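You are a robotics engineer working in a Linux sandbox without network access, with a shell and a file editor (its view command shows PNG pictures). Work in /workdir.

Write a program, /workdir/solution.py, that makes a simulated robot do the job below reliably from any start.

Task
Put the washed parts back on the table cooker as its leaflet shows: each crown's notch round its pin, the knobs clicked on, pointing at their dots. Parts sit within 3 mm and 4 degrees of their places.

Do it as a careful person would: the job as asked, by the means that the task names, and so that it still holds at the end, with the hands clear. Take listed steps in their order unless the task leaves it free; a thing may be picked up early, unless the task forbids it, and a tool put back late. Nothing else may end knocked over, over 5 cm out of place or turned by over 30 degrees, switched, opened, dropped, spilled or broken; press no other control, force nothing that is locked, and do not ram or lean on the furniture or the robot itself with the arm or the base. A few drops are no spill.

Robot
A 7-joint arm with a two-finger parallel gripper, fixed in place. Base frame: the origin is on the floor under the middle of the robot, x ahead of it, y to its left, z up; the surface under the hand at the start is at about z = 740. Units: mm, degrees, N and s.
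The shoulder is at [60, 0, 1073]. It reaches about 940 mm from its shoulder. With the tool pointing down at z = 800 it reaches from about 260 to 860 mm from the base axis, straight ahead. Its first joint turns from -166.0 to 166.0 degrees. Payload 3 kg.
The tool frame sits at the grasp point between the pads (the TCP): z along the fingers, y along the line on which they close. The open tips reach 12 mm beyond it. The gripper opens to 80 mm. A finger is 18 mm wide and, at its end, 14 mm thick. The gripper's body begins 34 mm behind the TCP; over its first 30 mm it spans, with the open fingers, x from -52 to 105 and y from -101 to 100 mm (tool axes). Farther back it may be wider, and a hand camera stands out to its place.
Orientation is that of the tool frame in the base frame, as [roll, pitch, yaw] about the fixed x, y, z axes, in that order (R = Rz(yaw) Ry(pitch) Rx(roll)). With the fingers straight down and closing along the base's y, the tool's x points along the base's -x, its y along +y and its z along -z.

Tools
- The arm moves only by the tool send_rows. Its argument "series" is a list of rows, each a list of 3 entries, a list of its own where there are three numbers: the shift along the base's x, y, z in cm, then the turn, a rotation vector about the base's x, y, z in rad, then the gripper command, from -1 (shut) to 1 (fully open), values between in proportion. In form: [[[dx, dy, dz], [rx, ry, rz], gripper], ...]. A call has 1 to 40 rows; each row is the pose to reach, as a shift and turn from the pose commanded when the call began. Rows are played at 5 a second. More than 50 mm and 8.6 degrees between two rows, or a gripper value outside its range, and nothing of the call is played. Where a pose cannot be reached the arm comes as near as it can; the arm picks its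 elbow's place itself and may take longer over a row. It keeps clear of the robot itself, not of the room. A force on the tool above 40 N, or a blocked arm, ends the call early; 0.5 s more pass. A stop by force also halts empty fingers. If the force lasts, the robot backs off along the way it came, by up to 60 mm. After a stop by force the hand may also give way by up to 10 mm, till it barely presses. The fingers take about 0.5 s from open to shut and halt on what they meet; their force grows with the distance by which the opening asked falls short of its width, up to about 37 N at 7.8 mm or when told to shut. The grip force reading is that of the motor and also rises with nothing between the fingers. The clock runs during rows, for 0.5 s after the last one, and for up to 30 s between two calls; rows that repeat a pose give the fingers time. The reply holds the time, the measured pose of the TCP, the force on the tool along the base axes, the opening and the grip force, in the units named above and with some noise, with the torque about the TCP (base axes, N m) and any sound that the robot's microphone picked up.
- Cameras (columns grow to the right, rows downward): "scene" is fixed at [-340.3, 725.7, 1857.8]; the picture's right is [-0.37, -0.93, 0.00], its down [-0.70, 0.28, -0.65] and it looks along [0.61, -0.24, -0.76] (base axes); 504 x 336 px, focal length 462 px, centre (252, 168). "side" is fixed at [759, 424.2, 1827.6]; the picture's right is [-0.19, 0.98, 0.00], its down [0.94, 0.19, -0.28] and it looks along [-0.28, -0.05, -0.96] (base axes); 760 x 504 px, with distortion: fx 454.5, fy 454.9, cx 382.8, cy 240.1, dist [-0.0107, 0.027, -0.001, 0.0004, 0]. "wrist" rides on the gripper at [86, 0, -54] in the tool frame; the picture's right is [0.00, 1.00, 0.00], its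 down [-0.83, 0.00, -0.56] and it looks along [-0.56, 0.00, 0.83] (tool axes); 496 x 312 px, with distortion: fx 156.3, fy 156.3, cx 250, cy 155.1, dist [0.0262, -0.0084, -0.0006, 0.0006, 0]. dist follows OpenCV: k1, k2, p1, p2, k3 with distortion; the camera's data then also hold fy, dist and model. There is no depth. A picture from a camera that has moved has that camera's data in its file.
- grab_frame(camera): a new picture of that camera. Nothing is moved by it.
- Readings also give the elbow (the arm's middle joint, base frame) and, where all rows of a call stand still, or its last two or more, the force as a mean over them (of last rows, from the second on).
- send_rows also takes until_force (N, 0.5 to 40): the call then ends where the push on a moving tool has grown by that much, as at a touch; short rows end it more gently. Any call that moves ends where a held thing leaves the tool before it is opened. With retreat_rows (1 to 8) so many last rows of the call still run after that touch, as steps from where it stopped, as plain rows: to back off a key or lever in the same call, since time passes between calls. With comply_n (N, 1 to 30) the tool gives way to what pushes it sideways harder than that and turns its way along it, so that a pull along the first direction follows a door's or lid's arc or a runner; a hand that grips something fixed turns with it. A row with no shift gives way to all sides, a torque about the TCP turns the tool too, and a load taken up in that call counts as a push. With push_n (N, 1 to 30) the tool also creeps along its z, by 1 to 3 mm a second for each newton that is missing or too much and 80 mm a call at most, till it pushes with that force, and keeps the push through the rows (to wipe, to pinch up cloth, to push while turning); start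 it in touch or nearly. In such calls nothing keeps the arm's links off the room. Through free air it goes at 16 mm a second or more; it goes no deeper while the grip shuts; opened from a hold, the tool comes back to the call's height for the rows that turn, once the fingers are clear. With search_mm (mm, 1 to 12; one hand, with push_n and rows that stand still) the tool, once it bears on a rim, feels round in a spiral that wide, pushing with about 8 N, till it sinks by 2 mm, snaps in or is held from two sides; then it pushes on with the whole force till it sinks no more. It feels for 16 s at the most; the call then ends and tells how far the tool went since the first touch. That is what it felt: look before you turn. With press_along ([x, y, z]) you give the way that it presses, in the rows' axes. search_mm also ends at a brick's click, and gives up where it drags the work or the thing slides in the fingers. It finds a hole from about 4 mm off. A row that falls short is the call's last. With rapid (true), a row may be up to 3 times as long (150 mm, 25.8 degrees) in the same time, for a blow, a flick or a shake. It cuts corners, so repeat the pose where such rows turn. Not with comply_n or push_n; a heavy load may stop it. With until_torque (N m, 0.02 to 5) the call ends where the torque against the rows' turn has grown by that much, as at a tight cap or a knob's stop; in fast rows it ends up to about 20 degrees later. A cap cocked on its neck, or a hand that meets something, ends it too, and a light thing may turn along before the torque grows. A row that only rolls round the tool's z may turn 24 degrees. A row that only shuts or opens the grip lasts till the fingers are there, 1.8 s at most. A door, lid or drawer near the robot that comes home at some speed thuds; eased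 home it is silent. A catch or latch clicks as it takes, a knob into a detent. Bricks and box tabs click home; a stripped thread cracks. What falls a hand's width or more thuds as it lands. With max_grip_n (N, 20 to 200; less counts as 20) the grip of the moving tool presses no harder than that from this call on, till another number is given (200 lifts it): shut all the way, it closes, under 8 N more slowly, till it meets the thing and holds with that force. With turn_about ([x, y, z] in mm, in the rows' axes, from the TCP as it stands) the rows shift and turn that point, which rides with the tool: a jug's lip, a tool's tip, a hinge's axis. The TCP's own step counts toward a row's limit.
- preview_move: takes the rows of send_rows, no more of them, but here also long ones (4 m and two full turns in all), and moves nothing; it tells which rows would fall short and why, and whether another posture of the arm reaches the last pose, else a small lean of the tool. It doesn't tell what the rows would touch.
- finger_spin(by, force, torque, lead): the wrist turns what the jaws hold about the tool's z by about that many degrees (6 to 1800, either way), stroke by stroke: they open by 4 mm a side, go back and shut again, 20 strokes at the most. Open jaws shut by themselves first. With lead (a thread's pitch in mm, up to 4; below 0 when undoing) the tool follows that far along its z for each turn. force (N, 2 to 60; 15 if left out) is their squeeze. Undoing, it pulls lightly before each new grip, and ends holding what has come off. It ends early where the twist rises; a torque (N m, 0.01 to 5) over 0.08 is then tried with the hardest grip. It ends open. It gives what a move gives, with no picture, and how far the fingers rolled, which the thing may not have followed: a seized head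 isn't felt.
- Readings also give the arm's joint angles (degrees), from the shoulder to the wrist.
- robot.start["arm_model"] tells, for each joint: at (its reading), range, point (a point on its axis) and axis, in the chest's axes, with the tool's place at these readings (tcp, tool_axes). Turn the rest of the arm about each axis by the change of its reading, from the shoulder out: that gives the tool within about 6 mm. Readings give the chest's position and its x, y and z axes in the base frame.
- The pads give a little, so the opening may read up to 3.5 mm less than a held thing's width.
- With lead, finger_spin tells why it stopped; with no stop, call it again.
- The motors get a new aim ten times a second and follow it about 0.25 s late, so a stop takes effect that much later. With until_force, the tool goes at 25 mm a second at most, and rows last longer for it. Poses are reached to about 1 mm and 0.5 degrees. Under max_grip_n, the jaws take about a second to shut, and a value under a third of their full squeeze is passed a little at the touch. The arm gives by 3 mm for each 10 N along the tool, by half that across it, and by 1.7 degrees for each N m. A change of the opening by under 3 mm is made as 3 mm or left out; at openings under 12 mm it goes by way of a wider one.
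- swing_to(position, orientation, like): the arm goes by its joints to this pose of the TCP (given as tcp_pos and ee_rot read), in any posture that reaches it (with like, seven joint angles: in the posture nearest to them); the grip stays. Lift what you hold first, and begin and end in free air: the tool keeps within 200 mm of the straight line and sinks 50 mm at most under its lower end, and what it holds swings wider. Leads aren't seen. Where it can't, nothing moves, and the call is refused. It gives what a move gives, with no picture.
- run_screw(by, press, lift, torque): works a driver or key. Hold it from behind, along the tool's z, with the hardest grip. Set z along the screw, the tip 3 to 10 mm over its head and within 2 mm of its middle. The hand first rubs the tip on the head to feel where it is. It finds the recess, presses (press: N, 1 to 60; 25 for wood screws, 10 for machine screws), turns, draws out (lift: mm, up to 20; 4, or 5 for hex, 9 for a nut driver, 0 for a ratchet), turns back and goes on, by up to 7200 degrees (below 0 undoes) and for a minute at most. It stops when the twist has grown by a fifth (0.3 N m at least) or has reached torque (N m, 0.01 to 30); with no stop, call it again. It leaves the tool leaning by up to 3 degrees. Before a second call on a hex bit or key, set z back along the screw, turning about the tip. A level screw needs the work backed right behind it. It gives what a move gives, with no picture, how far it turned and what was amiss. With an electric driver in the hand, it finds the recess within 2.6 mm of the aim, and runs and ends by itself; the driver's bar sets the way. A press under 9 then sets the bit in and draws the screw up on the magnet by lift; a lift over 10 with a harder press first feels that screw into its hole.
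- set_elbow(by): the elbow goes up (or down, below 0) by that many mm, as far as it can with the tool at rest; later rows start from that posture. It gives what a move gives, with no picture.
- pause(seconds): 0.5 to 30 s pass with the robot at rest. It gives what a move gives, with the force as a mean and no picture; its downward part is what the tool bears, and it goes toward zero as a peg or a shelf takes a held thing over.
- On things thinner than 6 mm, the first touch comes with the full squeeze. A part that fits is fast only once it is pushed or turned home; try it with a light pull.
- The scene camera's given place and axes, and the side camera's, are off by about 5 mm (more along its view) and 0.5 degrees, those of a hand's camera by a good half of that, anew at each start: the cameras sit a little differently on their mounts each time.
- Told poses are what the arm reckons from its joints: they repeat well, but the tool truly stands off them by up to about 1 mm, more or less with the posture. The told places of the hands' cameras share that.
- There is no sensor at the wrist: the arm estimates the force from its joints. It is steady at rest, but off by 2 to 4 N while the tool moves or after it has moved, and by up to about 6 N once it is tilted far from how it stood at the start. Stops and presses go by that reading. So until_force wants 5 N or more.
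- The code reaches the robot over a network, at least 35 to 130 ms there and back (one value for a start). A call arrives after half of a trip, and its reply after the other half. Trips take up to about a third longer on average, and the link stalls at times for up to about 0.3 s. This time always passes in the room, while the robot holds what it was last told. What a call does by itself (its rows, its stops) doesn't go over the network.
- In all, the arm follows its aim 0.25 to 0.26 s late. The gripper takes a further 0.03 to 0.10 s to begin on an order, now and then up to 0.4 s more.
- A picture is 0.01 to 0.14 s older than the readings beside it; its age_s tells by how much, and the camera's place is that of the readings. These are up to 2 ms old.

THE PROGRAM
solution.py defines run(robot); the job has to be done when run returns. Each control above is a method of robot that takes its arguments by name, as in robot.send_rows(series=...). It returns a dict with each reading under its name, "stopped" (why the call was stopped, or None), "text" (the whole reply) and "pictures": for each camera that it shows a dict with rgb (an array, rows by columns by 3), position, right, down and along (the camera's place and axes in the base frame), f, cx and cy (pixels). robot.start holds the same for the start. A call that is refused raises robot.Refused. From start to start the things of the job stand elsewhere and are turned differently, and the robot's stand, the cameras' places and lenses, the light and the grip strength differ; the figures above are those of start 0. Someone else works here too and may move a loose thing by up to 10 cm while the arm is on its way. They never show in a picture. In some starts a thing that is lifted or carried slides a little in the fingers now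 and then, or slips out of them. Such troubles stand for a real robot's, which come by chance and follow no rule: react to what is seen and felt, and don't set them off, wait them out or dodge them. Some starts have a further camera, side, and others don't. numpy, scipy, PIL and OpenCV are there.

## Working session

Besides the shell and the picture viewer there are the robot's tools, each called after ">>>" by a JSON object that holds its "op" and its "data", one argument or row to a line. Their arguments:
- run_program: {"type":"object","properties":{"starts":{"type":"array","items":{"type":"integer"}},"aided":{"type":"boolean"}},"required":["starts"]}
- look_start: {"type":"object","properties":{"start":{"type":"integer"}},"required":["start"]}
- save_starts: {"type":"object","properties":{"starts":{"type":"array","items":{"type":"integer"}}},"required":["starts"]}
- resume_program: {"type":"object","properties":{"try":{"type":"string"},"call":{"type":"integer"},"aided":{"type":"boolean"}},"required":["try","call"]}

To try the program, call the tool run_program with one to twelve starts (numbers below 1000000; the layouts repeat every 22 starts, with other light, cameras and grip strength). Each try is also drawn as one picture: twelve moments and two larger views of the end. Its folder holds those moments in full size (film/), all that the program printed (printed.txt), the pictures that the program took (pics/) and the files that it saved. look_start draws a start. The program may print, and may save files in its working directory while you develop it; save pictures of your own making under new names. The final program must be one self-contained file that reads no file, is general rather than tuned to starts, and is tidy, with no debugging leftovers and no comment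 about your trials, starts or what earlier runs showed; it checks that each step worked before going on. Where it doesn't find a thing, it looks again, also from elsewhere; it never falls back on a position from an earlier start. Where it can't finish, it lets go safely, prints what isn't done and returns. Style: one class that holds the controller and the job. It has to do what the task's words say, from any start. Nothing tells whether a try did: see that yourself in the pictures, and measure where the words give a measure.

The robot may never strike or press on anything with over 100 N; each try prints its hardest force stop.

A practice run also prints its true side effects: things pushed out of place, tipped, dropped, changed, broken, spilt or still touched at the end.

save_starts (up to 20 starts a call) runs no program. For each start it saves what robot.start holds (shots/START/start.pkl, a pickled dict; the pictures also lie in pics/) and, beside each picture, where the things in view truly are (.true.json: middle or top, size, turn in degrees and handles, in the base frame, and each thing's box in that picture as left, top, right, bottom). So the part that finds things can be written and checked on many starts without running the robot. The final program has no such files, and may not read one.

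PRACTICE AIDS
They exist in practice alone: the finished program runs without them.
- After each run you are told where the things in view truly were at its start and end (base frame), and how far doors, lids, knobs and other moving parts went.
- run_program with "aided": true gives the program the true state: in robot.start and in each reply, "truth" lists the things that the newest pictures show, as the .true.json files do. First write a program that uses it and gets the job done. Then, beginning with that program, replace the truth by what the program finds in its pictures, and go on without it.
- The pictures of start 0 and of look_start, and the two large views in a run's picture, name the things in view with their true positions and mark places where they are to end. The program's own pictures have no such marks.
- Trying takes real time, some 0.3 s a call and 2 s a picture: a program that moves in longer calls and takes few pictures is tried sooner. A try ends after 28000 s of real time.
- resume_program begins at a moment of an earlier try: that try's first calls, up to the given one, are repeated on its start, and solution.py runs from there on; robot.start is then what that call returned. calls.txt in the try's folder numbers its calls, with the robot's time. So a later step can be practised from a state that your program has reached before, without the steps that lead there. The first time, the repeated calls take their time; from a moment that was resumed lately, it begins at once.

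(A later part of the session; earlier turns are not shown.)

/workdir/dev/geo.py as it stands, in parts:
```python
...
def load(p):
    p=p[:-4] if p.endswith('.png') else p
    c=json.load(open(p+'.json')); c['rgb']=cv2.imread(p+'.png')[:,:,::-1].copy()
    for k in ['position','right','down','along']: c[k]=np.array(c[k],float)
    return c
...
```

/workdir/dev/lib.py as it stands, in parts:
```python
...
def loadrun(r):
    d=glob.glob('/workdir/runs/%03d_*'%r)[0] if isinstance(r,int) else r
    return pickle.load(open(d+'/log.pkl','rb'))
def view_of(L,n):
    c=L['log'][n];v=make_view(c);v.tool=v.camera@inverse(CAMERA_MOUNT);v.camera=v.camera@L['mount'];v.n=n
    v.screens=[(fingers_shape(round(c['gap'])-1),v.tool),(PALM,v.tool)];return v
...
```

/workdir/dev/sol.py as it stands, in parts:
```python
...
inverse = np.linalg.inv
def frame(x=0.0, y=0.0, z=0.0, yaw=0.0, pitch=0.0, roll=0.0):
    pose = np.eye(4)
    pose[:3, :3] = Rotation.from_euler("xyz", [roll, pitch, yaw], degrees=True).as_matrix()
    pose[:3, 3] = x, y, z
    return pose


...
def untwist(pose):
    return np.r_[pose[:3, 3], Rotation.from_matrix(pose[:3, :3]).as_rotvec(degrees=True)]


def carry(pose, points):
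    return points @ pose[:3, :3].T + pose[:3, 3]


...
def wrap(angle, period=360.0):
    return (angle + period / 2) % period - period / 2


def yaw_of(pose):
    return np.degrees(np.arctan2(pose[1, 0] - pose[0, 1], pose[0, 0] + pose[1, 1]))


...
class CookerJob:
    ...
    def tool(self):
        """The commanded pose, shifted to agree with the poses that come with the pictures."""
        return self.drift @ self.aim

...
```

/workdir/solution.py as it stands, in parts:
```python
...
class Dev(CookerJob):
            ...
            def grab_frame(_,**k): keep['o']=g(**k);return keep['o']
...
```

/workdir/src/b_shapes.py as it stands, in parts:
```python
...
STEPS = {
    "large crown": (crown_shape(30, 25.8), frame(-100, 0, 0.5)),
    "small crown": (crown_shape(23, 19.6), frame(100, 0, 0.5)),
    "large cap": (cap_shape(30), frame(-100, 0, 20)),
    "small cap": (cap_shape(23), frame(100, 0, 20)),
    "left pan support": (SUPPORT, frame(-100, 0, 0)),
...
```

```bash
cd /workdir; cat >> dev/lib.py <<'E'
def tru(c):
    T=c['truth'];return (T['things'] if isinstance(T,dict) else T) or []
def true_cooker(L):
    for c in L['log']:
        for t in tru(c):
            if t['name']=='table cooker': return frame(*t['centre'][:2],802,t['yaw'])@frame(0,14)
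TN={'large crown':'large burner crown','small crown':'small burner crown','large cap':'large burner cap','small cap':'small burner cap','left pan support':'pan support','right pan support':'pan support','coffee pot ring':'coffee pot ring','left knob':'cooker knob','right knob':'cooker knob'}
E
cat > dev/bias.py <<'E'
exec(open('/workdir/dev/lib.py').read())
for r in sys.argv[1:]:
    L=loadrun('runs/'+r);C=true_cooker(L);print(r,'cooker err',untwist(inverse(C)@L['cooker']),'mount',untwist(L['mount']))
    done=set()
    for n,c in enumerate(L['log']):
        if c['by'][-1]=='seat' and c['name'] not in done:
            done.add(c['name']);c=L['log'][n+1];v=view_of(L,n+1);est=v.tool@c['held']
            t=min((t for t in tru(c) if t['name']==TN[c['name']]),key=lambda t:np.linalg.norm(t['centre']-est[:3,3]))
            P=C@STEPS[c['name']][1];tp=carry(inverse(P),np.array(t['centre']))
            print('   %-18s true off'%c['name'],tp[:2].round(1),'foot %.0f'%(t['foot_top_z'][0]-P[2,3]),'yaw',round(wrap(t['yaw']-yaw_of(C),STEPS[c['name']][0].period or 1),1),'| est in true frame',carry(inverse(P),est[:3,3]).round(1),'true-est',(tp-carry(inverse(P),est[:3,3]))[:2].round(1))
E
python3 dev/bias.py 012_start{0,1,2,3,4,5}
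```

```text
012_start0 cooker err [ 0.69  0.83  0.16 -0.   -0.    0.13] mount [ 0.27  2.35  1.38 -0.03 -0.14  0.22]
   large crown        true off [-0.4  1.6] foot 0 yaw 0.0 | est in true frame [0.5 1.3 0.4] true-est [-0.9  0.3]
   small crown        true off [1.1 2.3] foot 4 yaw 0.0 | est in true frame [0.1 0.6 4.9] true-est [1.  1.7]
   large cap          true off [0.3 2.3] foot 0 yaw 0.0 | est in true frame [ 0.8  1.6 -0.1] true-est [-0.5  0.6]
   small cap          true off [1.1 2.3] foot -3 yaw 0.0 | est in true frame [ 1.5  0.8 -2.4] true-est [-0.4  1.5]
   left pan support   true off [0.3 2.3] foot 0 yaw 0.0 | est in true frame [0.7 1.5 0.6] true-est [-0.4  0.8]
   right pan support  true off [0.4 1.6] foot 0 yaw 0.0 | est in true frame [0.9 1.4 0.7] true-est [-0.5  0.2]
   coffee pot ring    true off [0.4 1.6] foot 0 yaw 0.0 | est in true frame [ 0.8  1.6 -0.2] true-est [-0.4 -0.1]
   left knob          true off [-0.3  2.2] foot 11 yaw -1.0 | est in true frame [ 0.5  0.8 11.5] true-est [-0.7  1.4]
012_start1 cooker err [-0.15  2.87 -0.66 -0.    0.   -0.16] mount [-0.84 -0.97 -4.26 -0.41 -0.22 -0.08]
   large crown        true off [-0.4  3. ] foot 0 yaw 0.0 | est in true frame [-0.5  3.3 -0.3] true-est [ 0.1 -0.4]
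   small crown        true off [-0.3  2.3] foot 0 yaw 0.0 | est in true frame [0.5 2.6 5.4] true-est [-0.8 -0.4]
   large cap          true off [-1.1  2.3] foot 0 yaw 0.0 | est in true frame [-1.2  3.3 -0.9] true-est [ 0.1 -1.1]
   small cap          true off [0.4 3. ] foot 0 yaw 0.0 | est in true frame [0.  3.2 3.6] true-est [ 0.4 -0.2]
   left pan support   true off [1.  1.6] foot 0 yaw 0.0 | est in true frame [0.6 2.2 0.5] true-est [ 0.4 -0.7]
   coffee pot ring    true off [-0.3  2.3] foot -5 yaw 0.0 | est in true frame [-0.2  3.  -5.9] true-est [-0.1 -0.7]
   left knob          true off [-0.3  2.2] foot 0 yaw 3.0 | est in true frame [ 0.3  3.3 -0.9] true-est [-0.6 -1.1]
   right knob         true off [0.3 2.2] foot 0 yaw -2.0 | est in true frame [ 0.2  2.4 -1. ] true-est [ 0.1 -0.3]
012_start2 cooker err [ 0.41  3.53  1.52 -0.   -0.   -0.01] mount [ 0.99  1.41  0.31  0.33 -0.03 -0.04]
   large crown        true off [-0.4  1.6] foot 0 yaw 0.0 | est in true frame [-0.2  3.8  2.2] true-est [-0.2 -2.2]
   small crown        true off [0.4 1.6] foot 0 yaw 0.0 | est in true frame [0.2 3.9 2. ] true-est [ 0.2 -2.3]
   large cap          true off [-0.4  3. ] foot 0 yaw 0.0 | est in true frame [-0.1  4.3  1.8] true-est [-0.3 -1.3]
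   small cap          true off [-0.3  2.3] foot 0 yaw 0.0 | est in true frame [-0.3  4.1  4.1] true-est [-0.  -1.9]
   left pan support   true off [0.3 2.3] foot 0 yaw 0.0 | est in true frame [-0.1  3.9  2.5] true-est [ 0.4 -1.7]
   coffee pot ring    true off [-0.3  2.3] foot -6 yaw 4.0 | est in true frame [ 0.   3.6 -3. ] true-est [-0.3 -1.3]
   right knob         true off [0.3 2.2] foot 0 yaw -1.0 | est in true frame [0.  3.6 1.5] true-est [ 0.2 -1.5]
012_start3 cooker err [-0.88  1.06  1.06 -0.   -0.   -0.02] mount [-1.56  1.05  3.27 -0.15 -0.03  0.15]
   large crown        true off [-0.4  1.6] foot 0 yaw 1.0 | est in true frame [-1.   1.1  1.3] true-est [0.6 0.5]
   small crown        true off [-0.3  2.3] foot 0 yaw 1.0 | est in true frame [-0.7  1.9  1.6] true-est [0.4 0.3]
   large cap          true off [-0.4  1.6] foot 0 yaw 0.0 | est in true frame [-0.9  1.3  3.9] true-est [0.5 0.2]
   small cap          true off [-0.3  2.3] foot 0 yaw 0.0 | est in true frame [-1.2  1.3  1. ] true-est [0.9 1. ]
   left pan support   true off [-0.4  3. ] foot 0 yaw 0.0 | est in true frame [-0.5  2.   1.8] true-est [0.1 1. ]
   right pan support  true off [-0.3  2.3] foot 0 yaw 0.0 | est in true frame [-0.5  1.6  2. ] true-est [0.2 0.7]
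   coffee pot ring    true off [-0.3  2.3] foot 0 yaw 0.0 | est in true frame [-1.3  1.7  1.1] true-est [1.  0.6]
   left knob          true off [-1.   2.9] foot 11 yaw -3.0 | est in true frame [-0.   1.3 11.8] true-est [-0.9  1.6]
012_start4 cooker err [-2.45  2.55 -0.21 -0.   -0.    0.07] mount [ 0.41 -1.21 -1.96 -0.24  0.25 -0.33]
   large crown        true off [-1.1  2.3] foot 0 yaw 0.0 | est in true frame [-3.1  3.   0.1] true-est [ 2.  -0.8]
   small crown        true off [0.4 1.6] foot 0 yaw -1.0 | est in true frame [-3.   3.4 -0.1] true-est [ 3.4 -1.8]
   large cap          true off [-0.4  1.6] foot 0 yaw 0.0 | est in true frame [-2.5  2.8 -0.5] true-est [ 2.1 -1.3]
   small cap          true off [-0.3  2.3] foot 0 yaw 0.0 | est in true frame [-2.   2.7 -0.4] true-est [ 1.7 -0.4]
   left pan support   true off [-0.4  3. ] foot 0 yaw 0.0 | est in true frame [-2.2  3.1 -0.1] true-est [ 1.8 -0.1]
   right pan support  true off [-0.3  2.3] foot 0 yaw 0.0 | est in true frame [-2.   2.6  0.3] true-est [ 1.7 -0.3]
   coffee pot ring    true off [1.1 2.3] foot 0 yaw 0.0 | est in true frame [-2.   3.1 -0. ] true-est [ 3.1 -0.8]
   left knob          true off [-0.3  2.2] foot 0 yaw 0.0 | est in true frame [-2.5  2.5 -0.1] true-est [ 2.3 -0.3]
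   right knob         true off [-0.5  1.5] foot 0 yaw 1.0 | est in true frame [-2.8  3.4 -0.3] true-est [ 2.4 -1.9]
012_start5 cooker err [ 0.77  1.4   1.53 -0.    0.   -0.25] mount [ 2.22 -0.19  1.79  0.06 -0.22 -0.2 ]
   large crown        true off [0. 2.] foot 0 yaw 0.0 | est in true frame [0.  1.1 2.1] true-est [-0.   0.9]
   small crown        true off [0. 2.] foot 0 yaw 0.0 | est in true frame [0.7 1.6 2.1] true-est [-0.7  0.4]
   large cap          true off [0. 2.] foot 0 yaw -0.0 | est in true frame [-0.1  1.2  1.8] true-est [0.1 0.8]
   small cap          true off [1. 2.] foot 0 yaw -0.0 | est in true frame [0.9 1.7 1.6] true-est [0.1 0.3]
   left pan support   true off [0. 2.] foot 0 yaw 0.0 | est in true frame [0.3 1.7 1.4] true-est [-0.3  0.3]
   right pan support  true off [0. 2.] foot 0 yaw 0.0 | est in true frame [0.4 1.2 1.3] true-est [-0.4  0.8]
   coffee pot ring    true off [1. 2.] foot 0 yaw 0.0 | est in true frame [1.3 1.  2. ] true-est [-0.3  1. ]
   left knob          true off [-0.  2.] foot 0 yaw 1.0 | est in true frame [0.1 1.  1.8] true-est [-0.1  1. ]
   right knob         true off [-0.  2.] foot 11 yaw 1.0 | est in true frame [ 0.7  1.9 12.4] true-est [-0.7  0.1]
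```

```bash
cd /workdir; sed -n 1,5p runs/012_start1/calls.txt | cut -c1-300; grep -n " 50[4-9]\.\| 510\." runs/012_start1/calls.txt | cut -c1-400; python3 - <<'E'
import pickle,numpy as np
s=pickle.load(open('/workdir/shots/1/start.pkl','rb'))
for k,v in s['arm_model'].items(): print(k,v)
print(s.keys())
E
```

```text
1 6.2 s send_rows
2 6.3 s grab_frame
3 11.2 s send_rows
4 11.3 s grab_frame
5 15.3 s send_rows
254:254 504.5 s send_rows
255:255 504.6 s grab_frame
256:256 509.1 s send_rows
257:257 510.1 s send_rows
at [40.19, -14.08, 1.65, 129.4, 0.43, 64.72, 41.61]
range [[-164.0, 164.0], [-99.0, 99.0], [-164.0, 164.0], [6.0, 174.0], [-164.0, 164.0], [-33.0, 179.0], [-209.0, 119.0]]
point [[60.0, 0.0, 0.0], [60.0, 0.0, 0.0], [1.3, -49.6, 306.5], [60.9, 3.8, 326.6], [346.4, 258.2, 236.9], [346.4, 258.2, 236.9], [412.1, 316.5, 129.8]]
axis [[0.0, 0.0, 1.0], [-0.6453, 0.764, 0.0], [-0.1858, -0.157, 0.97], [-0.6664, 0.7456, -0.007], [0.6759, 0.6001, -0.4277], [-0.664, 0.7477, -0.0002], [-0.0005, -0.0007, -1.0]]
slides [False, False, False, False, False, False, False]
tcp [412.1, 316.5, 29.8]
tool_axes [[-1.0, 0.0001, 0.0005], [0.0001, 1.0, -0.0007], [-0.0005, -0.0007, -1.0]]
dict_keys(['stopped', 'text', 'time_s', 'tcp_pos', 'ee_rot', 'force', 'ft_torque', 'finger_gap', 'grip_force', 'joint angles', 'elbow', 'chest position', 'chest axes', 'pictures', 'arm_model'])
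```

```bash
cd /workdir; sed -i 's/@frame(0,14)/@frame(0,16.2)/' dev/lib.py; grep -n -E " (12[7-9]|22[7-9]|44[5-7])\.[0-9] s" runs/012_start0/calls.txt; cat > dev/e3.py <<'E'
import numpy as np
def run(robot):
    r=robot.start;home=np.array(r['tcp_pos']);print(r['text'])
    def tr(o):
        T=o.get('truth');T=T['things'] if isinstance(T,dict) else T
        return [(t['name'],t['centre'],t.get('yaw'),t.get('tilt')) for t in T or [] if np.linalg.norm(np.subtract(t['centre'],o2['tcp_pos']))<40 or t['name']=='table cooker']
    def go(to,n,**k):
        nonlocal r
        d=(np.array(to)-r['tcp_pos'])/10
        r=robot.send_rows(series=[[(d*(i+1)/n).tolist(),[0,0,0],-1] for i in range(n)]+[[d.tolist(),[0,0,0],-1]],**k);return r
    for off in ((0,0),(-2,-1),(2,2),(-4,1),(0,-4)):
        p=home+[*off,0]
        go(p-[0,0,10],2);t=r['time_s'];go(p-[0,0,30],7,until_force=8);print('\nOFF',off,'touch',r['tcp_pos'],r['force'],r['time_s']-t)
        t=r['time_s'];r=robot.send_rows(series=[[[0,0,0],[0,0,0],-1]]*2,push_n=12,search_mm=5);print(r['time_s']-t,r['text']);o2=r
        print(tr(robot.grab_frame(camera='wrist')))
        go(np.array(r['tcp_pos'])+[0,0,24],4)
    print(robot.preview_move(series=[[[30,0,0],[0,0,0],-1],[[10,0,0],[0,0,0],-1]]))
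    print(robot.preview_move(series=[[[3,0,0],[0,0,0],-1]]))
E
cp dev/e3.py solution.py
```

```text
59:59 128.3 s send_rows
60:60 128.3 s grab_frame
61:61 129.4 s send_rows
134:134 227.5 s send_rows
135:135 227.6 s grab_frame
136:136 228.8 s send_rows
278:278 446.5 s send_rows
279:279 446.5 s grab_frame
280:280 447.8 s send_rows
```

>>> {"op": "resume_program", "data": {
  "try": "012_start0",
  "call": 59,
  "aided": true
}}

```text
start 0: the program ran to its end; ended at 179 s after 27 calls; force stops 0; side effects: hob small crown is still touched; picture: runs/013_start0/film.png
truly, at the start (base frame, mm): large burner crown middle [268.0, 581.0, 752.0], turned -44.0 degrees; large burner cap middle [481.0, 241.0, 745.0], turned -13.0 degrees; pan support middle [432.0, 749.0, 762.0], turned -126.0 degrees; small burner crown middle [406.0, 319.0, 752.0], turned -169.0 degrees; small burner cap middle [262.0, 434.0, 745.0], turned 140.0 degrees; pan support middle [829.0, 251.0, 762.0], turned 138.0 degrees; coffee pot ring middle [708.0, 131.0, 746.0], turned 119.0 degrees; cooker knob middle [333.0, 411.0, 752.0], turned -162.0 degrees; cooker knob middle [567.0, 190.0, 752.0], turned -164.0 degrees; table cooker middle [577.0, 443.0, 780.0], turned -45.0 degrees
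truly, at the end (base frame, mm): large burner crown middle [517.0, 524.0, 815.0], turned -45.0 degrees; large burner cap middle [481.0, 241.0, 745.0], turned -13.0 degrees; pan support middle [432.0, 749.0, 762.0], turned -126.0 degrees; small burner crown middle [659.0, 383.0, 840.0], turned -43.0 degrees; small burner cap middle [262.0, 434.0, 745.0], turned 140.0 degrees; pan support middle [829.0, 251.0, 762.0], turned 138.0 degrees; coffee pot ring middle [708.0, 131.0, 746.0], turned 119.0 degrees; cooker knob middle [333.0, 411.0, 752.0], turned -162.0 degrees; cooker knob middle [567.0, 190.0, 752.0], turned -164.0 degrees; table cooker middle [577.0, 442.0, 780.0], turned -45.0 degrees; cooker leaflet middle [821.0, 630.0, 873.0], turned -47.0 degrees
], 'yaw': 138.0, 'tilt': 0, 'foot_top_z': [740.0, 784.0]}, {'name': 'coffee pot ring', 'centre': [708.0, 131.0, 746.0], 'size': [98.0, 98.0, 12.0], 'yaw': 119.0, 'tilt': 0, 'foot_top_z': [740.0, 752.0]}, {'name': 'cooker knob', 'centre': [333.0, 411.0, 752.0], 'size': [35.0, 35.0, 24.0], 'yaw': -162.0, 'tilt': 0, 'foot_top_z': [740.0, 764.0]}, {'name': 'cooker knob', 'centre': [567.0, 190.0, 752.0], 'size': [35.0, 35.0, 24.0], 'yaw': -164.0, 'tilt': 0, 'foot_top_z': [740.0, 764.0]}, {'name': 'table cooker', 'centre': [577.0, 442.0, 780.0], 'size': [400.0, 264.0, 80.0], 'yaw': -45.0, 'tilt': 0, 'foot_top_z': [740.0, 820.0]}, {'name': 'cooker leaflet', 'centre': [821.0, 630.0, 873.0], 'size': [420.0, 193.0, 265.0], 'yaw': -47.0, 'tilt': 0, 'foot_top_z': [740.0, 1005.0]}], 'pictures': {}}
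{'stopped': None, 'text': 'every row is in reach', 'every row is in reach': '', 'truth': [{'name': 'large burner crown', 'centre': [517.0, 524.0, 815.0], 'size': [60.0, 58.0, 25.0], 'yaw': -45.0, 'tilt': 0, 'foot_top_z': [803.0, 828.0]}, {'name': 'large burner cap', 'centre': [481.0, 241.0, 745.0], 'size': [60.0, 60.0, 10.0], 'yaw': -13.0, 'tilt': 0, 'foot_top_z': [740.0, 750.0]}, {'name': 'pan support', 'centre': [432.0, 749.0, 762.0], 'size': [141.0, 141.0, 44.0], 'yaw': -126.0, 'tilt': 0, 'foot_top_z': [740.0, 784.0]}, {'name': 'small burner crown', 'centre': [659.0, 383.0, 840.0], 'size': [44.0, 44.0, 25.0], 'yaw': -43.0, 'tilt': 0, 'foot_top_z': [827.0, 852.0]}, {'name': 'small burner cap', 'centre': [262.0, 434.0, 745.0], 'size': [46.0, 46.0, 10.0], 'yaw': 140.0, 'tilt': 0, 'foot_top_z': [740.0, 750.0]}, {'name': 'pan support', 'centre': [829.0, 251.0, 762.0], 'size': [141.0, 141.0, 44.0], 'yaw': 138.0, 'tilt': 0, 'foot_top_z': [740.0, 784.0]}, {'name': 'coffee pot ring', 'centre': [708.0, 131.0, 746.0], 'size': [98.0, 98.0, 12.0], 'yaw': 119.0, 'tilt': 0, 'foot_top_z': [740.0, 752.0]}, {'name': 'cooker knob', 'centre': [333.0, 411.0, 752.0], 'size': [35.0, 35.0, 24.0], 'yaw': -162.0, 'tilt': 0, 'foot_top_z': [740.0, 764.0]}, {'name': 'cooker knob', 'centre': [567.0, 190.0, 752.0], 'size': [35.0, 35.0, 24.0], 'yaw': -164.0, 'tilt': 0, 'foot_top_z': [740.0, 764.0]}, {'name': 'table cooker', 'centre': [577.0, 442.0, 780.0], 'size': [400.0, 264.0, 80.0], 'yaw': -45.0, 'tilt': 0, 'foot_top_z': [740.0, 820.0]}, {'name': 'cooker leaflet', 'centre': [821.0, 630.0, 873.0], 'size': [420.0, 193.0, 265.0], 'yaw': -47.0, 'tilt': 0, 'foot_top_z': [740.0, 1005.0]}], 'pictures': {}}
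```

```bash
cd /workdir; cut -c1-420 runs/013_start0/printed.txt | grep -v -e '^elbow' -e '^chest' -e '^joint' -e ft_torque -e grip_force
```

```text
time_s: 128.3
tcp_pos: [659.4, 383.6, 847.7]
ee_rot: [-179.7, 0.1, -15.0]
force: [0.0, 1.5, 1.4]
finger_gap: 43.9

OFF (0, 0) touch [659.3, 383.6, 829.5] [0.2, -0.1, 2.1] 1.6999999999999886
8.300000000000011 time_s: 139.4
tcp_pos: [658.8, 382.5, 824.4]
ee_rot: [179.9, 0.2, -13.9]
force: [-1.7, 1.9, 1.1]
mean force: [-1.18, 0.67, 9.23]
finger_gap: 43.9
the tool went since the first touch: [-0.4, -1.1, -5.0]
stopped in row 2: it sank and bears again, or is held from two sides; the commanded pose is now the measured one
[('small burner crown', [659.0, 383.0, 816.0], -44.0, 0), ('table cooker', [577.0, 443.0, 780.0], -45.0, 0)]

OFF (-2, -1) touch [658.6, 382.8, 824.2] [0.7, 2.0, 0.9] 2.1000000000000227
6.599999999999994 time_s: 150.9
tcp_pos: [658.6, 382.4, 824.2]
ee_rot: [180.0, 0.0, -13.4]
force: [-0.7, 1.5, 1.0]
mean force: [0.45, 2.03, 8.11]
finger_gap: 43.9
the tool went since the first touch: [-0.3, -0.6, 0.0]
stopped in row 2: it sank and bears again, or is held from two sides; the commanded pose is now the measured one
[('small burner crown', [659.0, 383.0, 816.0], -43.0, 0), ('table cooker', [577.0, 442.0, 780.0], -45.0, 0)]

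OFF (2, 2) touch [662.0, 385.7, 831.1] [-0.4, 0.4, 2.5] 1.6000000000000227
6.199999999999989 time_s: 161.5
tcp_pos: [658.3, 383.3, 824.4]
ee_rot: [179.9, 0.0, -13.3]
force: [0.7, 0.7, 1.7]
mean force: [-0.56, -0.23, 8.56]
finger_gap: 43.9
the tool went since the first touch: [-3.7, -3.0, -6.9]
stopped in row 2: it sank and bears again, or is held from two sides; the commanded pose is now the measured one
[('small burner crown', [659.0, 383.0, 816.0], -43.0, 0), ('table cooker', [577.0, 442.0, 780.0], -45.0, 0)]

OFF (-4, 1) touch [656.7, 385.5, 831.1] [-1.0, 0.7, 1.8] 1.700000000000017
4.299999999999983 time_s: 170.2
tcp_pos: [658.2, 383.2, 824.3]
ee_rot: [179.9, -0.1, -13.3]
force: [-1.3, 0.7, 1.7]
mean force: [-0.49, 0.61, 7.4]
finger_gap: 43.9
the tool went since the first touch: [2.1, -2.1, -6.9]
stopped in row 2: it sank and bears again, or is held from two sides; the commanded pose is now the measured one
[('small burner crown', [659.0, 383.0, 816.0], -43.0, 0), ('table cooker', [577.0, 442.0, 780.0], -45.0, 0)]

OFF (0, -4) touch [659.3, 381.2, 830.3] [-2.3, 3.5, 2.3] 1.799999999999983
2.8000000000000114 time_s: 177.5
tcp_pos: [658.5, 382.1, 824.2]
ee_rot: [180.0, -0.1, -13.3]
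force: [-0.6, 0.7, 1.0]
mean force: [-1.78, 2.92, 7.59]
finger_gap: 43.9
the tool went since the first touch: [-0.6, 1.0, -5.9]
stopped in row 2: it sank and bears again, or is held from two sides; the commanded pose is now the measured one
[('small burner crown', [659.0, 382.0, 816.0], -43.0, 0), ('table cooker', [577.0, 442.0, 780.0], -45.0, 0)]
{'stopped': None, 'text': 'would fall short: row 1, 2 (row 1: the arm is stretched; short by 188.0 mm and 0.0 degrees; another posture of the arm reaches the last pose)', 'would fall short': 'row 1, 2 (row 1: the arm is stretched; short by 188.0 mm and 0.0 degrees; another posture of the arm reaches the last pose)', 'truth': [{'name': 'large burner crown', 'centre': [517.0, 524.0, 815.0], 'size': [60.0, 58.0, 25.0], 
{'stopped': None, 'text': 'every row is in reach', 'every row is in reach': '', 'truth': [{'name': 'large burner crown', 'centre': [517.0, 524.0, 815.0], 'size': [60.0, 58.0, 25.0], 'yaw': -45.0, 'tilt': 0, 'foot_top_z': [803.0, 828.0]}, {'name': 'large burner cap', 'centre': [481.0, 241.0, 745.0], 'size': [60.0, 60.0, 10.0], 'yaw': -13.0, 'tilt': 0, 'foot_top_z': [740.0, 750.0]}, {'name': 'pan support', 'centre': [4
```

```bash
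cd /workdir; python3 - <<'E'
s=open('dev/e3.py').read()
s=s[:s.index("    print(robot.preview_move")]
s=s.replace("print(r['time_s']-t,r['text'])","print('%.1f'%(r['time_s']-t),r['tcp_pos'],r['ee_rot'],r['text'].split('finger_gap')[1].split('chest axes')[0][:8],r['text'].split('\\n')[-2:],r.get('heard'))").replace(";print(r['text'])","")
s=s.replace("((0,0),(-2,-1),(2,2),(-4,1),(0,-4))","((0,0),(-2,-1),(2,2),(-4,1),(0,-4),(4,3))")
open('dev/e3.py','w').write(s)
E
cp dev/e3.py solution.py
```

```text
(no output)
```

>>> {"op": "resume_program", "data": {
  "try": "012_start0",
  "call": 134,
  "aided": true
}}

```text
start 0: the program ran to its end; ended at 314 s after 30 calls; force stops 0; side effects: hob large cap is still touched; picture: runs/014_start0/film.png
truly, at the start (base frame, mm): large burner crown middle [268.0, 581.0, 752.0], turned -44.0 degrees; large burner cap middle [481.0, 241.0, 745.0], turned -13.0 degrees; pan support middle [432.0, 749.0, 762.0], turned -126.0 degrees; small burner crown middle [406.0, 319.0, 752.0], turned -169.0 degrees; small burner cap middle [262.0, 434.0, 745.0], turned 140.0 degrees; pan support middle [829.0, 251.0, 762.0], turned 138.0 degrees; coffee pot ring middle [708.0, 131.0, 746.0], turned 119.0 degrees; cooker knob middle [333.0, 411.0, 752.0], turned -162.0 degrees; cooker knob middle [567.0, 190.0, 752.0], turned -164.0 degrees; table cooker middle [577.0, 443.0, 780.0], turned -45.0 degrees
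truly, at the end (base frame, mm): large burner crown middle [518.0, 525.0, 815.0], turned -38.0 degrees; large burner cap middle [518.0, 525.0, 850.0], turned -12.0 degrees; pan support middle [432.0, 749.0, 762.0], turned -126.0 degrees; small burner crown middle [407.0, 319.0, 752.0], turned -169.0 degrees; small burner cap middle [262.0, 434.0, 745.0], turned 140.0 degrees; pan support middle [829.0, 251.0, 762.0], turned 138.0 degrees; coffee pot ring middle [708.0, 131.0, 746.0], turned 119.0 degrees; cooker knob middle [333.0, 411.0, 752.0], turned -162.0 degrees; cooker knob middle [567.0, 190.0, 752.0], turned -164.0 degrees; table cooker middle [577.0, 443.0, 780.0], turned -45.0 degrees; cooker leaflet middle [821.0, 630.0, 873.0], turned -47.0 degrees; divider middle [262.0, 792.0, 800.0], turned -45.0 degrees; glass peg middle [231.0, 762.0, 801.0], turned 135.0 degrees; divider middle [294.0, 824.0, 800.0], turned -45.0 degrees; glass peg middle [199.0, 730.0, 801.0], turned 135.0 degrees; peg block middle [231.0, 762.0, 753.0], turned -45.0 degrees
ker', [577.0, 443.0, 780.0], -45.0, 0)]

OFF (-2, -1) touch [516.3, 524.2, 835.6] [-0.1, 2.4, 2.5] 2.200000000000017
7.6 [516.3, 524.3, 835.5] [-179.7, 0.7, -134.4] : 58.1
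g ['chest axes: [[1.0, 0.0001, -0.0001], [-0.0001, 1.0, 0.0], [0.0001, 0.0, 1.0]]', 'stopped in row 2: it sank and bears again, or is held from two sides; the commanded pose is now the measured one'] None
[('large burner crown', [517.0, 524.0, 816.0], -39.0, 0), ('large burner cap', [516.0, 524.0, 827.0], -12.0, 0), ('table cooker', [577.0, 443.0, 780.0], -45.0, 0)]

OFF (2, 2) touch [518.5, 525.5, 838.6] [-0.1, 2.0, 0.0] 1.8999999999999773
10.1 [517.6, 526.0, 835.6] [-179.8, 0.9, -135.1] : 58.1
g ['chest axes: [[1.0, 0.0, 0.0001], [0.0, 1.0, 0.0001], [-0.0001, -0.0001, 1.0]]', 'stopped in row 2: it sank and bears again, or is held from two sides; the commanded pose is now the measured one'] None
[('large burner crown', [517.0, 525.0, 816.0], -36.0, 0), ('large burner cap', [517.0, 526.0, 827.0], -13.0, 0), ('table cooker', [577.0, 443.0, 780.0], -45.0, 0)]

OFF (-4, 1) touch [513.4, 524.8, 841.0] [-0.4, 0.2, 1.0] 1.6999999999999886
5.7 [516.9, 524.5, 835.4] [179.8, 0.6, -134.6] : 58.1
g ['chest axes: [[1.0, 0.0, 0.0], [0.0, 1.0, 0.0], [0.0, 0.0, 1.0]]', 'stopped in row 2: it sank and bears again, or is held from two sides; the commanded pose is now the measured one'] None
[('large burner crown', [517.0, 524.0, 815.0], -37.0, 0), ('large burner cap', [516.0, 524.0, 827.0], -12.0, 0), ('table cooker', [577.0, 443.0, 780.0], -45.0, 0)]

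OFF (0, -4) touch [517.4, 520.6, 841.1] [0.1, 0.8, 1.8] 1.6999999999999886
9.0 [516.9, 523.9, 835.2] [-179.8, 1.1, -134.9] : 58.1
g ['chest axes: [[1.0, 0.0, 0.0], [0.0, 1.0, 0.0], [0.0, 0.0, 1.0]]', 'stopped in row 2: it sank and bears again, or is held from two sides; the commanded pose is now the measured one'] None
[('large burner crown', [517.0, 524.0, 815.0], -37.0, 0), ('large burner cap', [517.0, 524.0, 827.0], -12.0, 0), ('table cooker', [577.0, 443.0, 780.0], -45.0, 0)]

OFF (4, 3) touch [521.4, 527.7, 841.3] [-0.3, 0.8, 0.8] 1.7999999999999545
8.7 [518.5, 524.9, 835.2] [-179.7, 1.1, -134.7] : 58.5
g ['chest axes: [[1.0, 0.0, 0.0], [0.0, 1.0, 0.0], [0.0, 0.0, 1.0]]', 'stopped in row 2: it sank and bears again, or is held from two sides; the commanded pose is now the measured one'] None
[('large burner crown', [518.0, 525.0, 815.0], -38.0, 0), ('large burner cap', [519.0, 525.0, 827.0], -12.0, 0), ('table cooker', [577.0, 443.0, 780.0], -45.0, 0)]
```

```bash
cd /workdir; cat > dev/e4.py <<'E'
import numpy as np
def run(robot):
    r=robot.start;home=np.array(r['tcp_pos']);print(home)
    def tr(o):
        T=o.get('truth');T=T['things'] if isinstance(T,dict) else T
        return [(t['name'],t['centre'],t.get('yaw'),t.get('tilt')) for t in T or [] if np.linalg.norm(np.subtract(t['centre'],r['tcp_pos']))<40]
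    def go(to,n,rot=0,**k):
        nonlocal r
        d=(np.array(to)-r['tcp_pos'])/10
        r=robot.send_rows(series=[[(d*(i+1)/n).tolist(),[0,0,rot*(i+1)/n],-1] for i in range(n)]+[[d.tolist(),[0,0,rot],-1]],**k);return r
    def show(w): print(w,r['tcp_pos'],r['ee_rot'],r['force'],r['ft_torque'],r['finger_gap'],r.get('heard'),(r['stopped'] or '')[:70],tr(r))
    for off,rot in (((0,0),0),((-2,-1),0),((2,2),0),((-3,1),0),((0,-3),0),((0,0),.1),((0,0),.1)):
        p=home+[*off,0]
        go(p-[0,0,10],2,rot);go(p-[0,0,33],8,until_force=8);show('\nOFF %s touch'%(off,))
        t=r['time_s'];r=robot.send_rows(series=[[[0,0,0],[0,0,0],-1]]*2,push_n=8,search_mm=4);show('search %.1f'%(r['time_s']-t))
        if r.get('heard'): break
        go(np.array(r['tcp_pos'])+[0,0,24],4);show('up')
    go(np.array(r['tcp_pos'])+[0,0,5],3,until_force=6);show('pull')
    go(np.array(r['tcp_pos']),4,rot=.08,until_torque=.3);show('turn')
    go(np.array(r['tcp_pos']),4,rot=-.16,until_torque=.3);show('turn')
E
cp dev/e4.py solution.py
```

```text
(no output)
```

>>> {"op": "resume_program", "data": {
  "try": "012_start0",
  "call": 278,
  "aided": true
}}

```text
start 0: the program ran to its end; ended at 527 s after 31 calls; force stops 0; side effects: hob knob0 is still touched; picture: runs/015_start0/film.png
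truly, at the start (base frame, mm): large burner crown middle [268.0, 581.0, 752.0], turned -44.0 degrees; large burner cap middle [481.0, 241.0, 745.0], turned -13.0 degrees; pan support middle [432.0, 749.0, 762.0], turned -126.0 degrees; small burner crown middle [406.0, 319.0, 752.0], turned -169.0 degrees; small burner cap middle [262.0, 434.0, 745.0], turned 140.0 degrees; pan support middle [829.0, 251.0, 762.0], turned 138.0 degrees; coffee pot ring middle [708.0, 131.0, 746.0], turned 119.0 degrees; cooker knob middle [333.0, 411.0, 752.0], turned -162.0 degrees; cooker knob middle [567.0, 190.0, 752.0], turned -164.0 degrees; table cooker middle [577.0, 443.0, 780.0], turned -45.0 degrees
truly, at the end (base frame, mm): large burner crown middle [518.0, 525.0, 815.0], turned -45.0 degrees; large burner cap middle [518.0, 525.0, 827.0], turned -12.0 degrees; pan support middle [659.0, 383.0, 824.0], turned -135.0 degrees; small burner crown middle [407.0, 319.0, 752.0], turned -169.0 degrees; small burner cap middle [262.0, 435.0, 745.0], turned 139.0 degrees; pan support middle [518.0, 525.0, 824.0], turned 135.0 degrees; coffee pot ring middle [659.0, 383.0, 846.0], turned 75.0 degrees; cooker knob middle [473.0, 402.0, 844.0], turned -38.0 degrees; cooker knob middle [567.0, 190.0, 752.0], turned -164.0 degrees; table cooker middle [577.0, 443.0, 780.0], turned -45.0 degrees; cooker leaflet middle [821.0, 630.0, 873.0], turned -47.0 degrees; glass peg middle [168.0, 698.0, 801.0], turned 135.0 degrees; glass peg middle [199.0, 730.0, 801.0], turned 135.0 degrees; glass peg middle [231.0, 762.0, 801.0], turned 135.0 degrees; peg block middle [231.0, 762.0, 753.0], turned -45.0 degrees; divider middle [262.0, 792.0, 800.0], turned -45.0 degrees
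ow 2: it sank and bears again, or is held from two sides;  [('cooker knob', [473.0, 403.0, 815.0], -46.0, 1)]
up [472.8, 402.3, 853.7] [179.5, 0.6, -44.9] [-0.6, 1.7, -1.0] [-0.08, -0.18, -0.04] 33.0 None  [('cooker knob', [473.0, 402.0, 839.0], -46.0, 1)]

OFF (0, -3) touch [473.2, 399.6, 842.5] [179.5, 0.6, -44.8] [-0.1, 2.4, 0.7] [-0.32, 0.0, 0.15] 33.0 None stopped in row 5: the force on the tool changed by as much as was aske [('cooker knob', [473.0, 400.0, 828.0], -46.0, 1)]
search 4.0 [472.6, 402.3, 830.2] [180.0, 0.7, -44.7] [-0.3, 1.1, 2.0] [-0.2, -0.11, 0.06] 33.0 None stopped in row 2: it sank and bears again, or is held from two sides;  [('cooker knob', [473.0, 402.0, 815.0], -46.0, 0)]
up [472.7, 402.0, 854.0] [180.0, 0.7, -44.7] [-1.1, 2.0, -1.0] [-0.25, -0.2, -0.08] 33.0 None  [('cooker knob', [473.0, 402.0, 839.0], -46.0, 0)]

OFF (0, 0) touch [473.2, 401.8, 830.4] [-180.0, 0.7, -38.8] [-0.9, 0.3, 1.9] [-0.23, -0.25, 0.04] 33.0 None stopped in row 9: the force on the tool changed by as much as was aske [('cooker knob', [473.0, 402.0, 815.0], -40.0, 0)]
search 6.3 [472.8, 401.4, 830.5] [-179.2, 1.0, -38.5] [-0.1, 0.4, 1.5] [-0.2, -0.15, 0.06] 33.0 None stopped in row 2: it sank and bears again, or is held from two sides;  [('cooker knob', [473.0, 402.0, 815.0], -39.0, 1)]
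up [472.5, 401.6, 853.9] [-179.2, 1.0, -38.6] [-1.1, 0.4, -0.7] [-0.12, -0.27, -0.03] 33.0 None  [('cooker knob', [473.0, 402.0, 839.0], -39.0, 1)]

OFF (0, 0) touch [472.6, 402.4, 830.3] [-179.3, 1.0, -32.9] [-0.1, 1.4, 2.2] [-0.2, -0.13, 0.01] 33.0 None stopped in row 9: the force on the tool changed by as much as was aske [('cooker knob', [473.0, 403.0, 815.0], -34.0, 1)]
search 6.1 [473.3, 401.4, 830.6] [-179.0, 1.4, -32.6] [-1.0, 1.8, 2.3] [-0.07, -0.14, 0.01] 33.0 None stopped in row 2: it sank and bears again, or is held from two sides;  [('cooker knob', [473.0, 402.0, 816.0], -33.0, 1)]
up [473.3, 401.4, 854.2] [-179.0, 1.4, -32.5] [0.3, 0.9, 0.0] [-0.05, -0.05, -0.08] 33.0 None  [('cooker knob', [473.0, 402.0, 839.0], -33.0, 1)]
pull [473.2, 401.6, 859.1] [-178.9, 1.4, -32.5] [0.1, 0.3, -0.3] [-0.02, -0.01, -0.11] 33.0 None  [('cooker knob', [473.0, 402.0, 844.0], -33.0, 1)]
turn [473.1, 401.7, 858.8] [-178.9, 1.4, -28.1] [-0.2, 0.2, 0.4] [0.04, -0.02, -0.05] 33.0 None  [('cooker knob', [473.0, 402.0, 844.0], -29.0, 1)]
turn [473.2, 401.5, 858.8] [-179.0, 1.4, -37.0] [-0.3, 2.0, -1.1] [-0.19, -0.1, 0.1] 33.0 None  [('cooker knob', [473.0, 402.0, 844.0], -38.0, 1)]
```

```bash
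cd /workdir; cat runs/015_start0/printed.txt | cut -c1-300
```

```text
[472.8 402.  860.1]

OFF (0, 0) touch [473.0, 402.2, 830.6] [179.9, 0.0, -45.0] [-0.2, 1.1, 2.0] [-0.07, 0.03, -0.04] 33.0 None stopped in row 9: the force on the tool changed by as much as was aske [('cooker knob', [473.0, 402.0, 815.0], -46.0, 0)]
search 5.6 [472.9, 401.5, 830.5] [-179.4, 0.4, -44.8] [-0.4, 1.7, 1.3] [-0.15, 0.07, 0.0] 33.0 None stopped in row 2: it sank and bears again, or is held from two sides;  [('cooker knob', [473.0, 402.0, 815.0], -46.0, 1)]
up [472.7, 401.7, 854.5] [-179.4, 0.3, -44.8] [0.0, 0.6, -0.6] [0.01, -0.02, -0.11] 33.0 None  [('cooker knob', [473.0, 402.0, 839.0], -46.0, 1)]

OFF (-2, -1) touch [471.8, 401.2, 840.5] [-178.8, 0.2, -44.9] [1.3, 1.5, 0.2] [0.02, -0.21, -0.02] 33.0 None stopped in row 6: the force on the tool changed by as much as was aske [('cooker knob', [472.0, 402.0, 825.0], -46.0, 2)]
search 8.5 [473.1, 401.6, 830.5] [179.5, 0.6, -44.5] [0.2, 1.9, 2.8] [-0.24, -0.04, -0.08] 33.0 None stopped in row 2: it sank and bears again, or is held from two sides;  [('cooker knob', [473.0, 402.0, 815.0], -46.0, 1)]
up [473.2, 401.2, 854.4] [179.5, 0.6, -44.6] [1.0, 0.8, 0.1] [-0.13, 0.1, -0.09] 33.0 None  [('cooker knob', [473.0, 401.0, 839.0], -46.0, 1)]

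OFF (2, 2) touch [474.6, 404.7, 842.6] [179.5, 0.6, -44.6] [-1.3, 1.3, 1.2] [-0.18, -0.15, -0.01] 33.0 None stopped in row 5: the force on the tool changed by as much as was aske [('cooker knob', [475.0, 405.0, 828.0], -46.0, 1)]
search 5.2 [473.7, 402.3, 830.5] [179.2, 0.4, -44.6] [-1.9, 1.6, 1.7] [-0.22, -0.22, 0.0] 33.0 None stopped in row 2: it sank and bears again, or is held from two sides;  [('cooker knob', [474.0, 402.0, 815.0], -46.0, 1)]
up [473.4, 401.7, 854.3] [179.2, 0.5, -44.6] [-1.0, 1.5, -0.7] [-0.21, -0.15, -0.14] 33.0 None  [('cooker knob', [473.0, 402.0, 839.0], -46.0, 1)]

OFF (-3, 1) touch [470.0, 403.5, 842.6] [179.2, 0.5, -44.6] [-0.5, 1.6, 2.9] [-0.19, -0.17, 0.07] 33.0 None stopped in row 5: the force on the tool changed by as much as was aske [('cooker knob', [470.0, 404.0, 828.0], -46.0, 1)]
search 6.5 [473.1, 402.7, 830.4] [179.5, 0.6, -44.8] [0.5, 1.1, 1.0] [-0.03, 0.1, 0.13] 33.0 None stopped in row 2: it sank and bears again, or is held from two sides;  [('cooker knob', [473.0, 403.0, 815.0], -46.0, 1)]
up [472.8, 402.3, 853.7] [179.5, 0.6, -44.9] [-0.6, 1.7, -1.0] [-0.08, -0.18, -0.04] 33.0 None  [('cooker knob', [473.0, 402.0, 839.0], -46.0, 1)]

OFF (0, -3) touch [473.2, 399.6, 842.5] [179.5, 0.6, -44.8] [-0.1, 2.4, 0.7] [-0.32, 0.0, 0.15] 33.0 None stopped in row 5: the force on the tool changed by as much as was aske [('cooker knob', [473.0, 400.0, 828.0], -46.0, 1)]
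search 4.0 [472.6, 402.3, 830.2] [180.0, 0.7, -44.7] [-0.3, 1.1, 2.0] [-0.2, -0.11, 0.06] 33.0 None stopped in row 2: it sank and bears again, or is held from two sides;  [('cooker knob', [473.0, 402.0, 815.0], -46.0, 0)]
up [472.7, 402.0, 854.0] [180.0, 0.7, -44.7] [-1.1, 2.0, -1.0] [-0.25, -0.2, -0.08] 33.0 None  [('cooker knob', [473.0, 402.0, 839.0], -46.0, 0)]

OFF (0, 0) touch [473.2, 401.8, 830.4] [-180.0, 0.7, -38.8] [-0.9, 0.3, 1.9] [-0.23, -0.25, 0.04] 33.0 None stopped in row 9: the force on the tool changed by as much as was aske [('cooker knob', [473.0, 402.0, 815.0], -40.0, 0)]
search 6.3 [472.8, 401.4, 830.5] [-179.2, 1.0, -38.5] [-0.1, 0.4, 1.5] [-0.2, -0.15, 0.06] 33.0 None stopped in row 2: it sank and bears again, or is held from two sides;  [('cooker knob', [473.0, 402.0, 815.0], -39.0, 1)]
up [472.5, 401.6, 853.9] [-179.2, 1.0, -38.6] [-1.1, 0.4, -0.7] [-0.12, -0.27, -0.03] 33.0 None  [('cooker knob', [473.0, 402.0, 839.0], -39.0, 1)]

OFF (0, 0) touch [472.6, 402.4, 830.3] [-179.3, 1.0, -32.9] [-0.1, 1.4, 2.2] [-0.2, -0.13, 0.01] 33.0 None stopped in row 9: the force on the tool changed by as much as was aske [('cooker knob', [473.0, 403.0, 815.0], -34.0, 1)]
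search 6.1 [473.3, 401.4, 830.6] [-179.0, 1.4, -32.6] [-1.0, 1.8, 2.3] [-0.07, -0.14, 0.01] 33.0 None stopped in row 2: it sank and bears again, or is held from two sides;  [('cooker knob', [473.0, 402.0, 816.0], -33.0, 1)]
up [473.3, 401.4, 854.2] [-179.0, 1.4, -32.5] [0.3, 0.9, 0.0] [-0.05, -0.05, -0.08] 33.0 None  [('cooker knob', [473.0, 402.0, 839.0], -33.0, 1)]
pull [473.2, 401.6, 859.1] [-178.9, 1.4, -32.5] [0.1, 0.3, -0.3] [-0.02, -0.01, -0.11] 33.0 None  [('cooker knob', [473.0, 402.0, 844.0], -33.0, 1)]
turn [473.1, 401.7, 858.8] [-178.9, 1.4, -28.1] [-0.2, 0.2, 0.4] [0.04, -0.02, -0.05] 33.0 None  [('cooker knob', [473.0, 402.0, 844.0], -29.0, 1)]
turn [473.2, 401.5, 858.8] [-179.0, 1.4, -37.0] [-0.3, 2.0, -1.1] [-0.19, -0.1, 0.1] 33.0 None  [('cooker knob', [473.0, 402.0, 844.0], -38.0, 1)]
```

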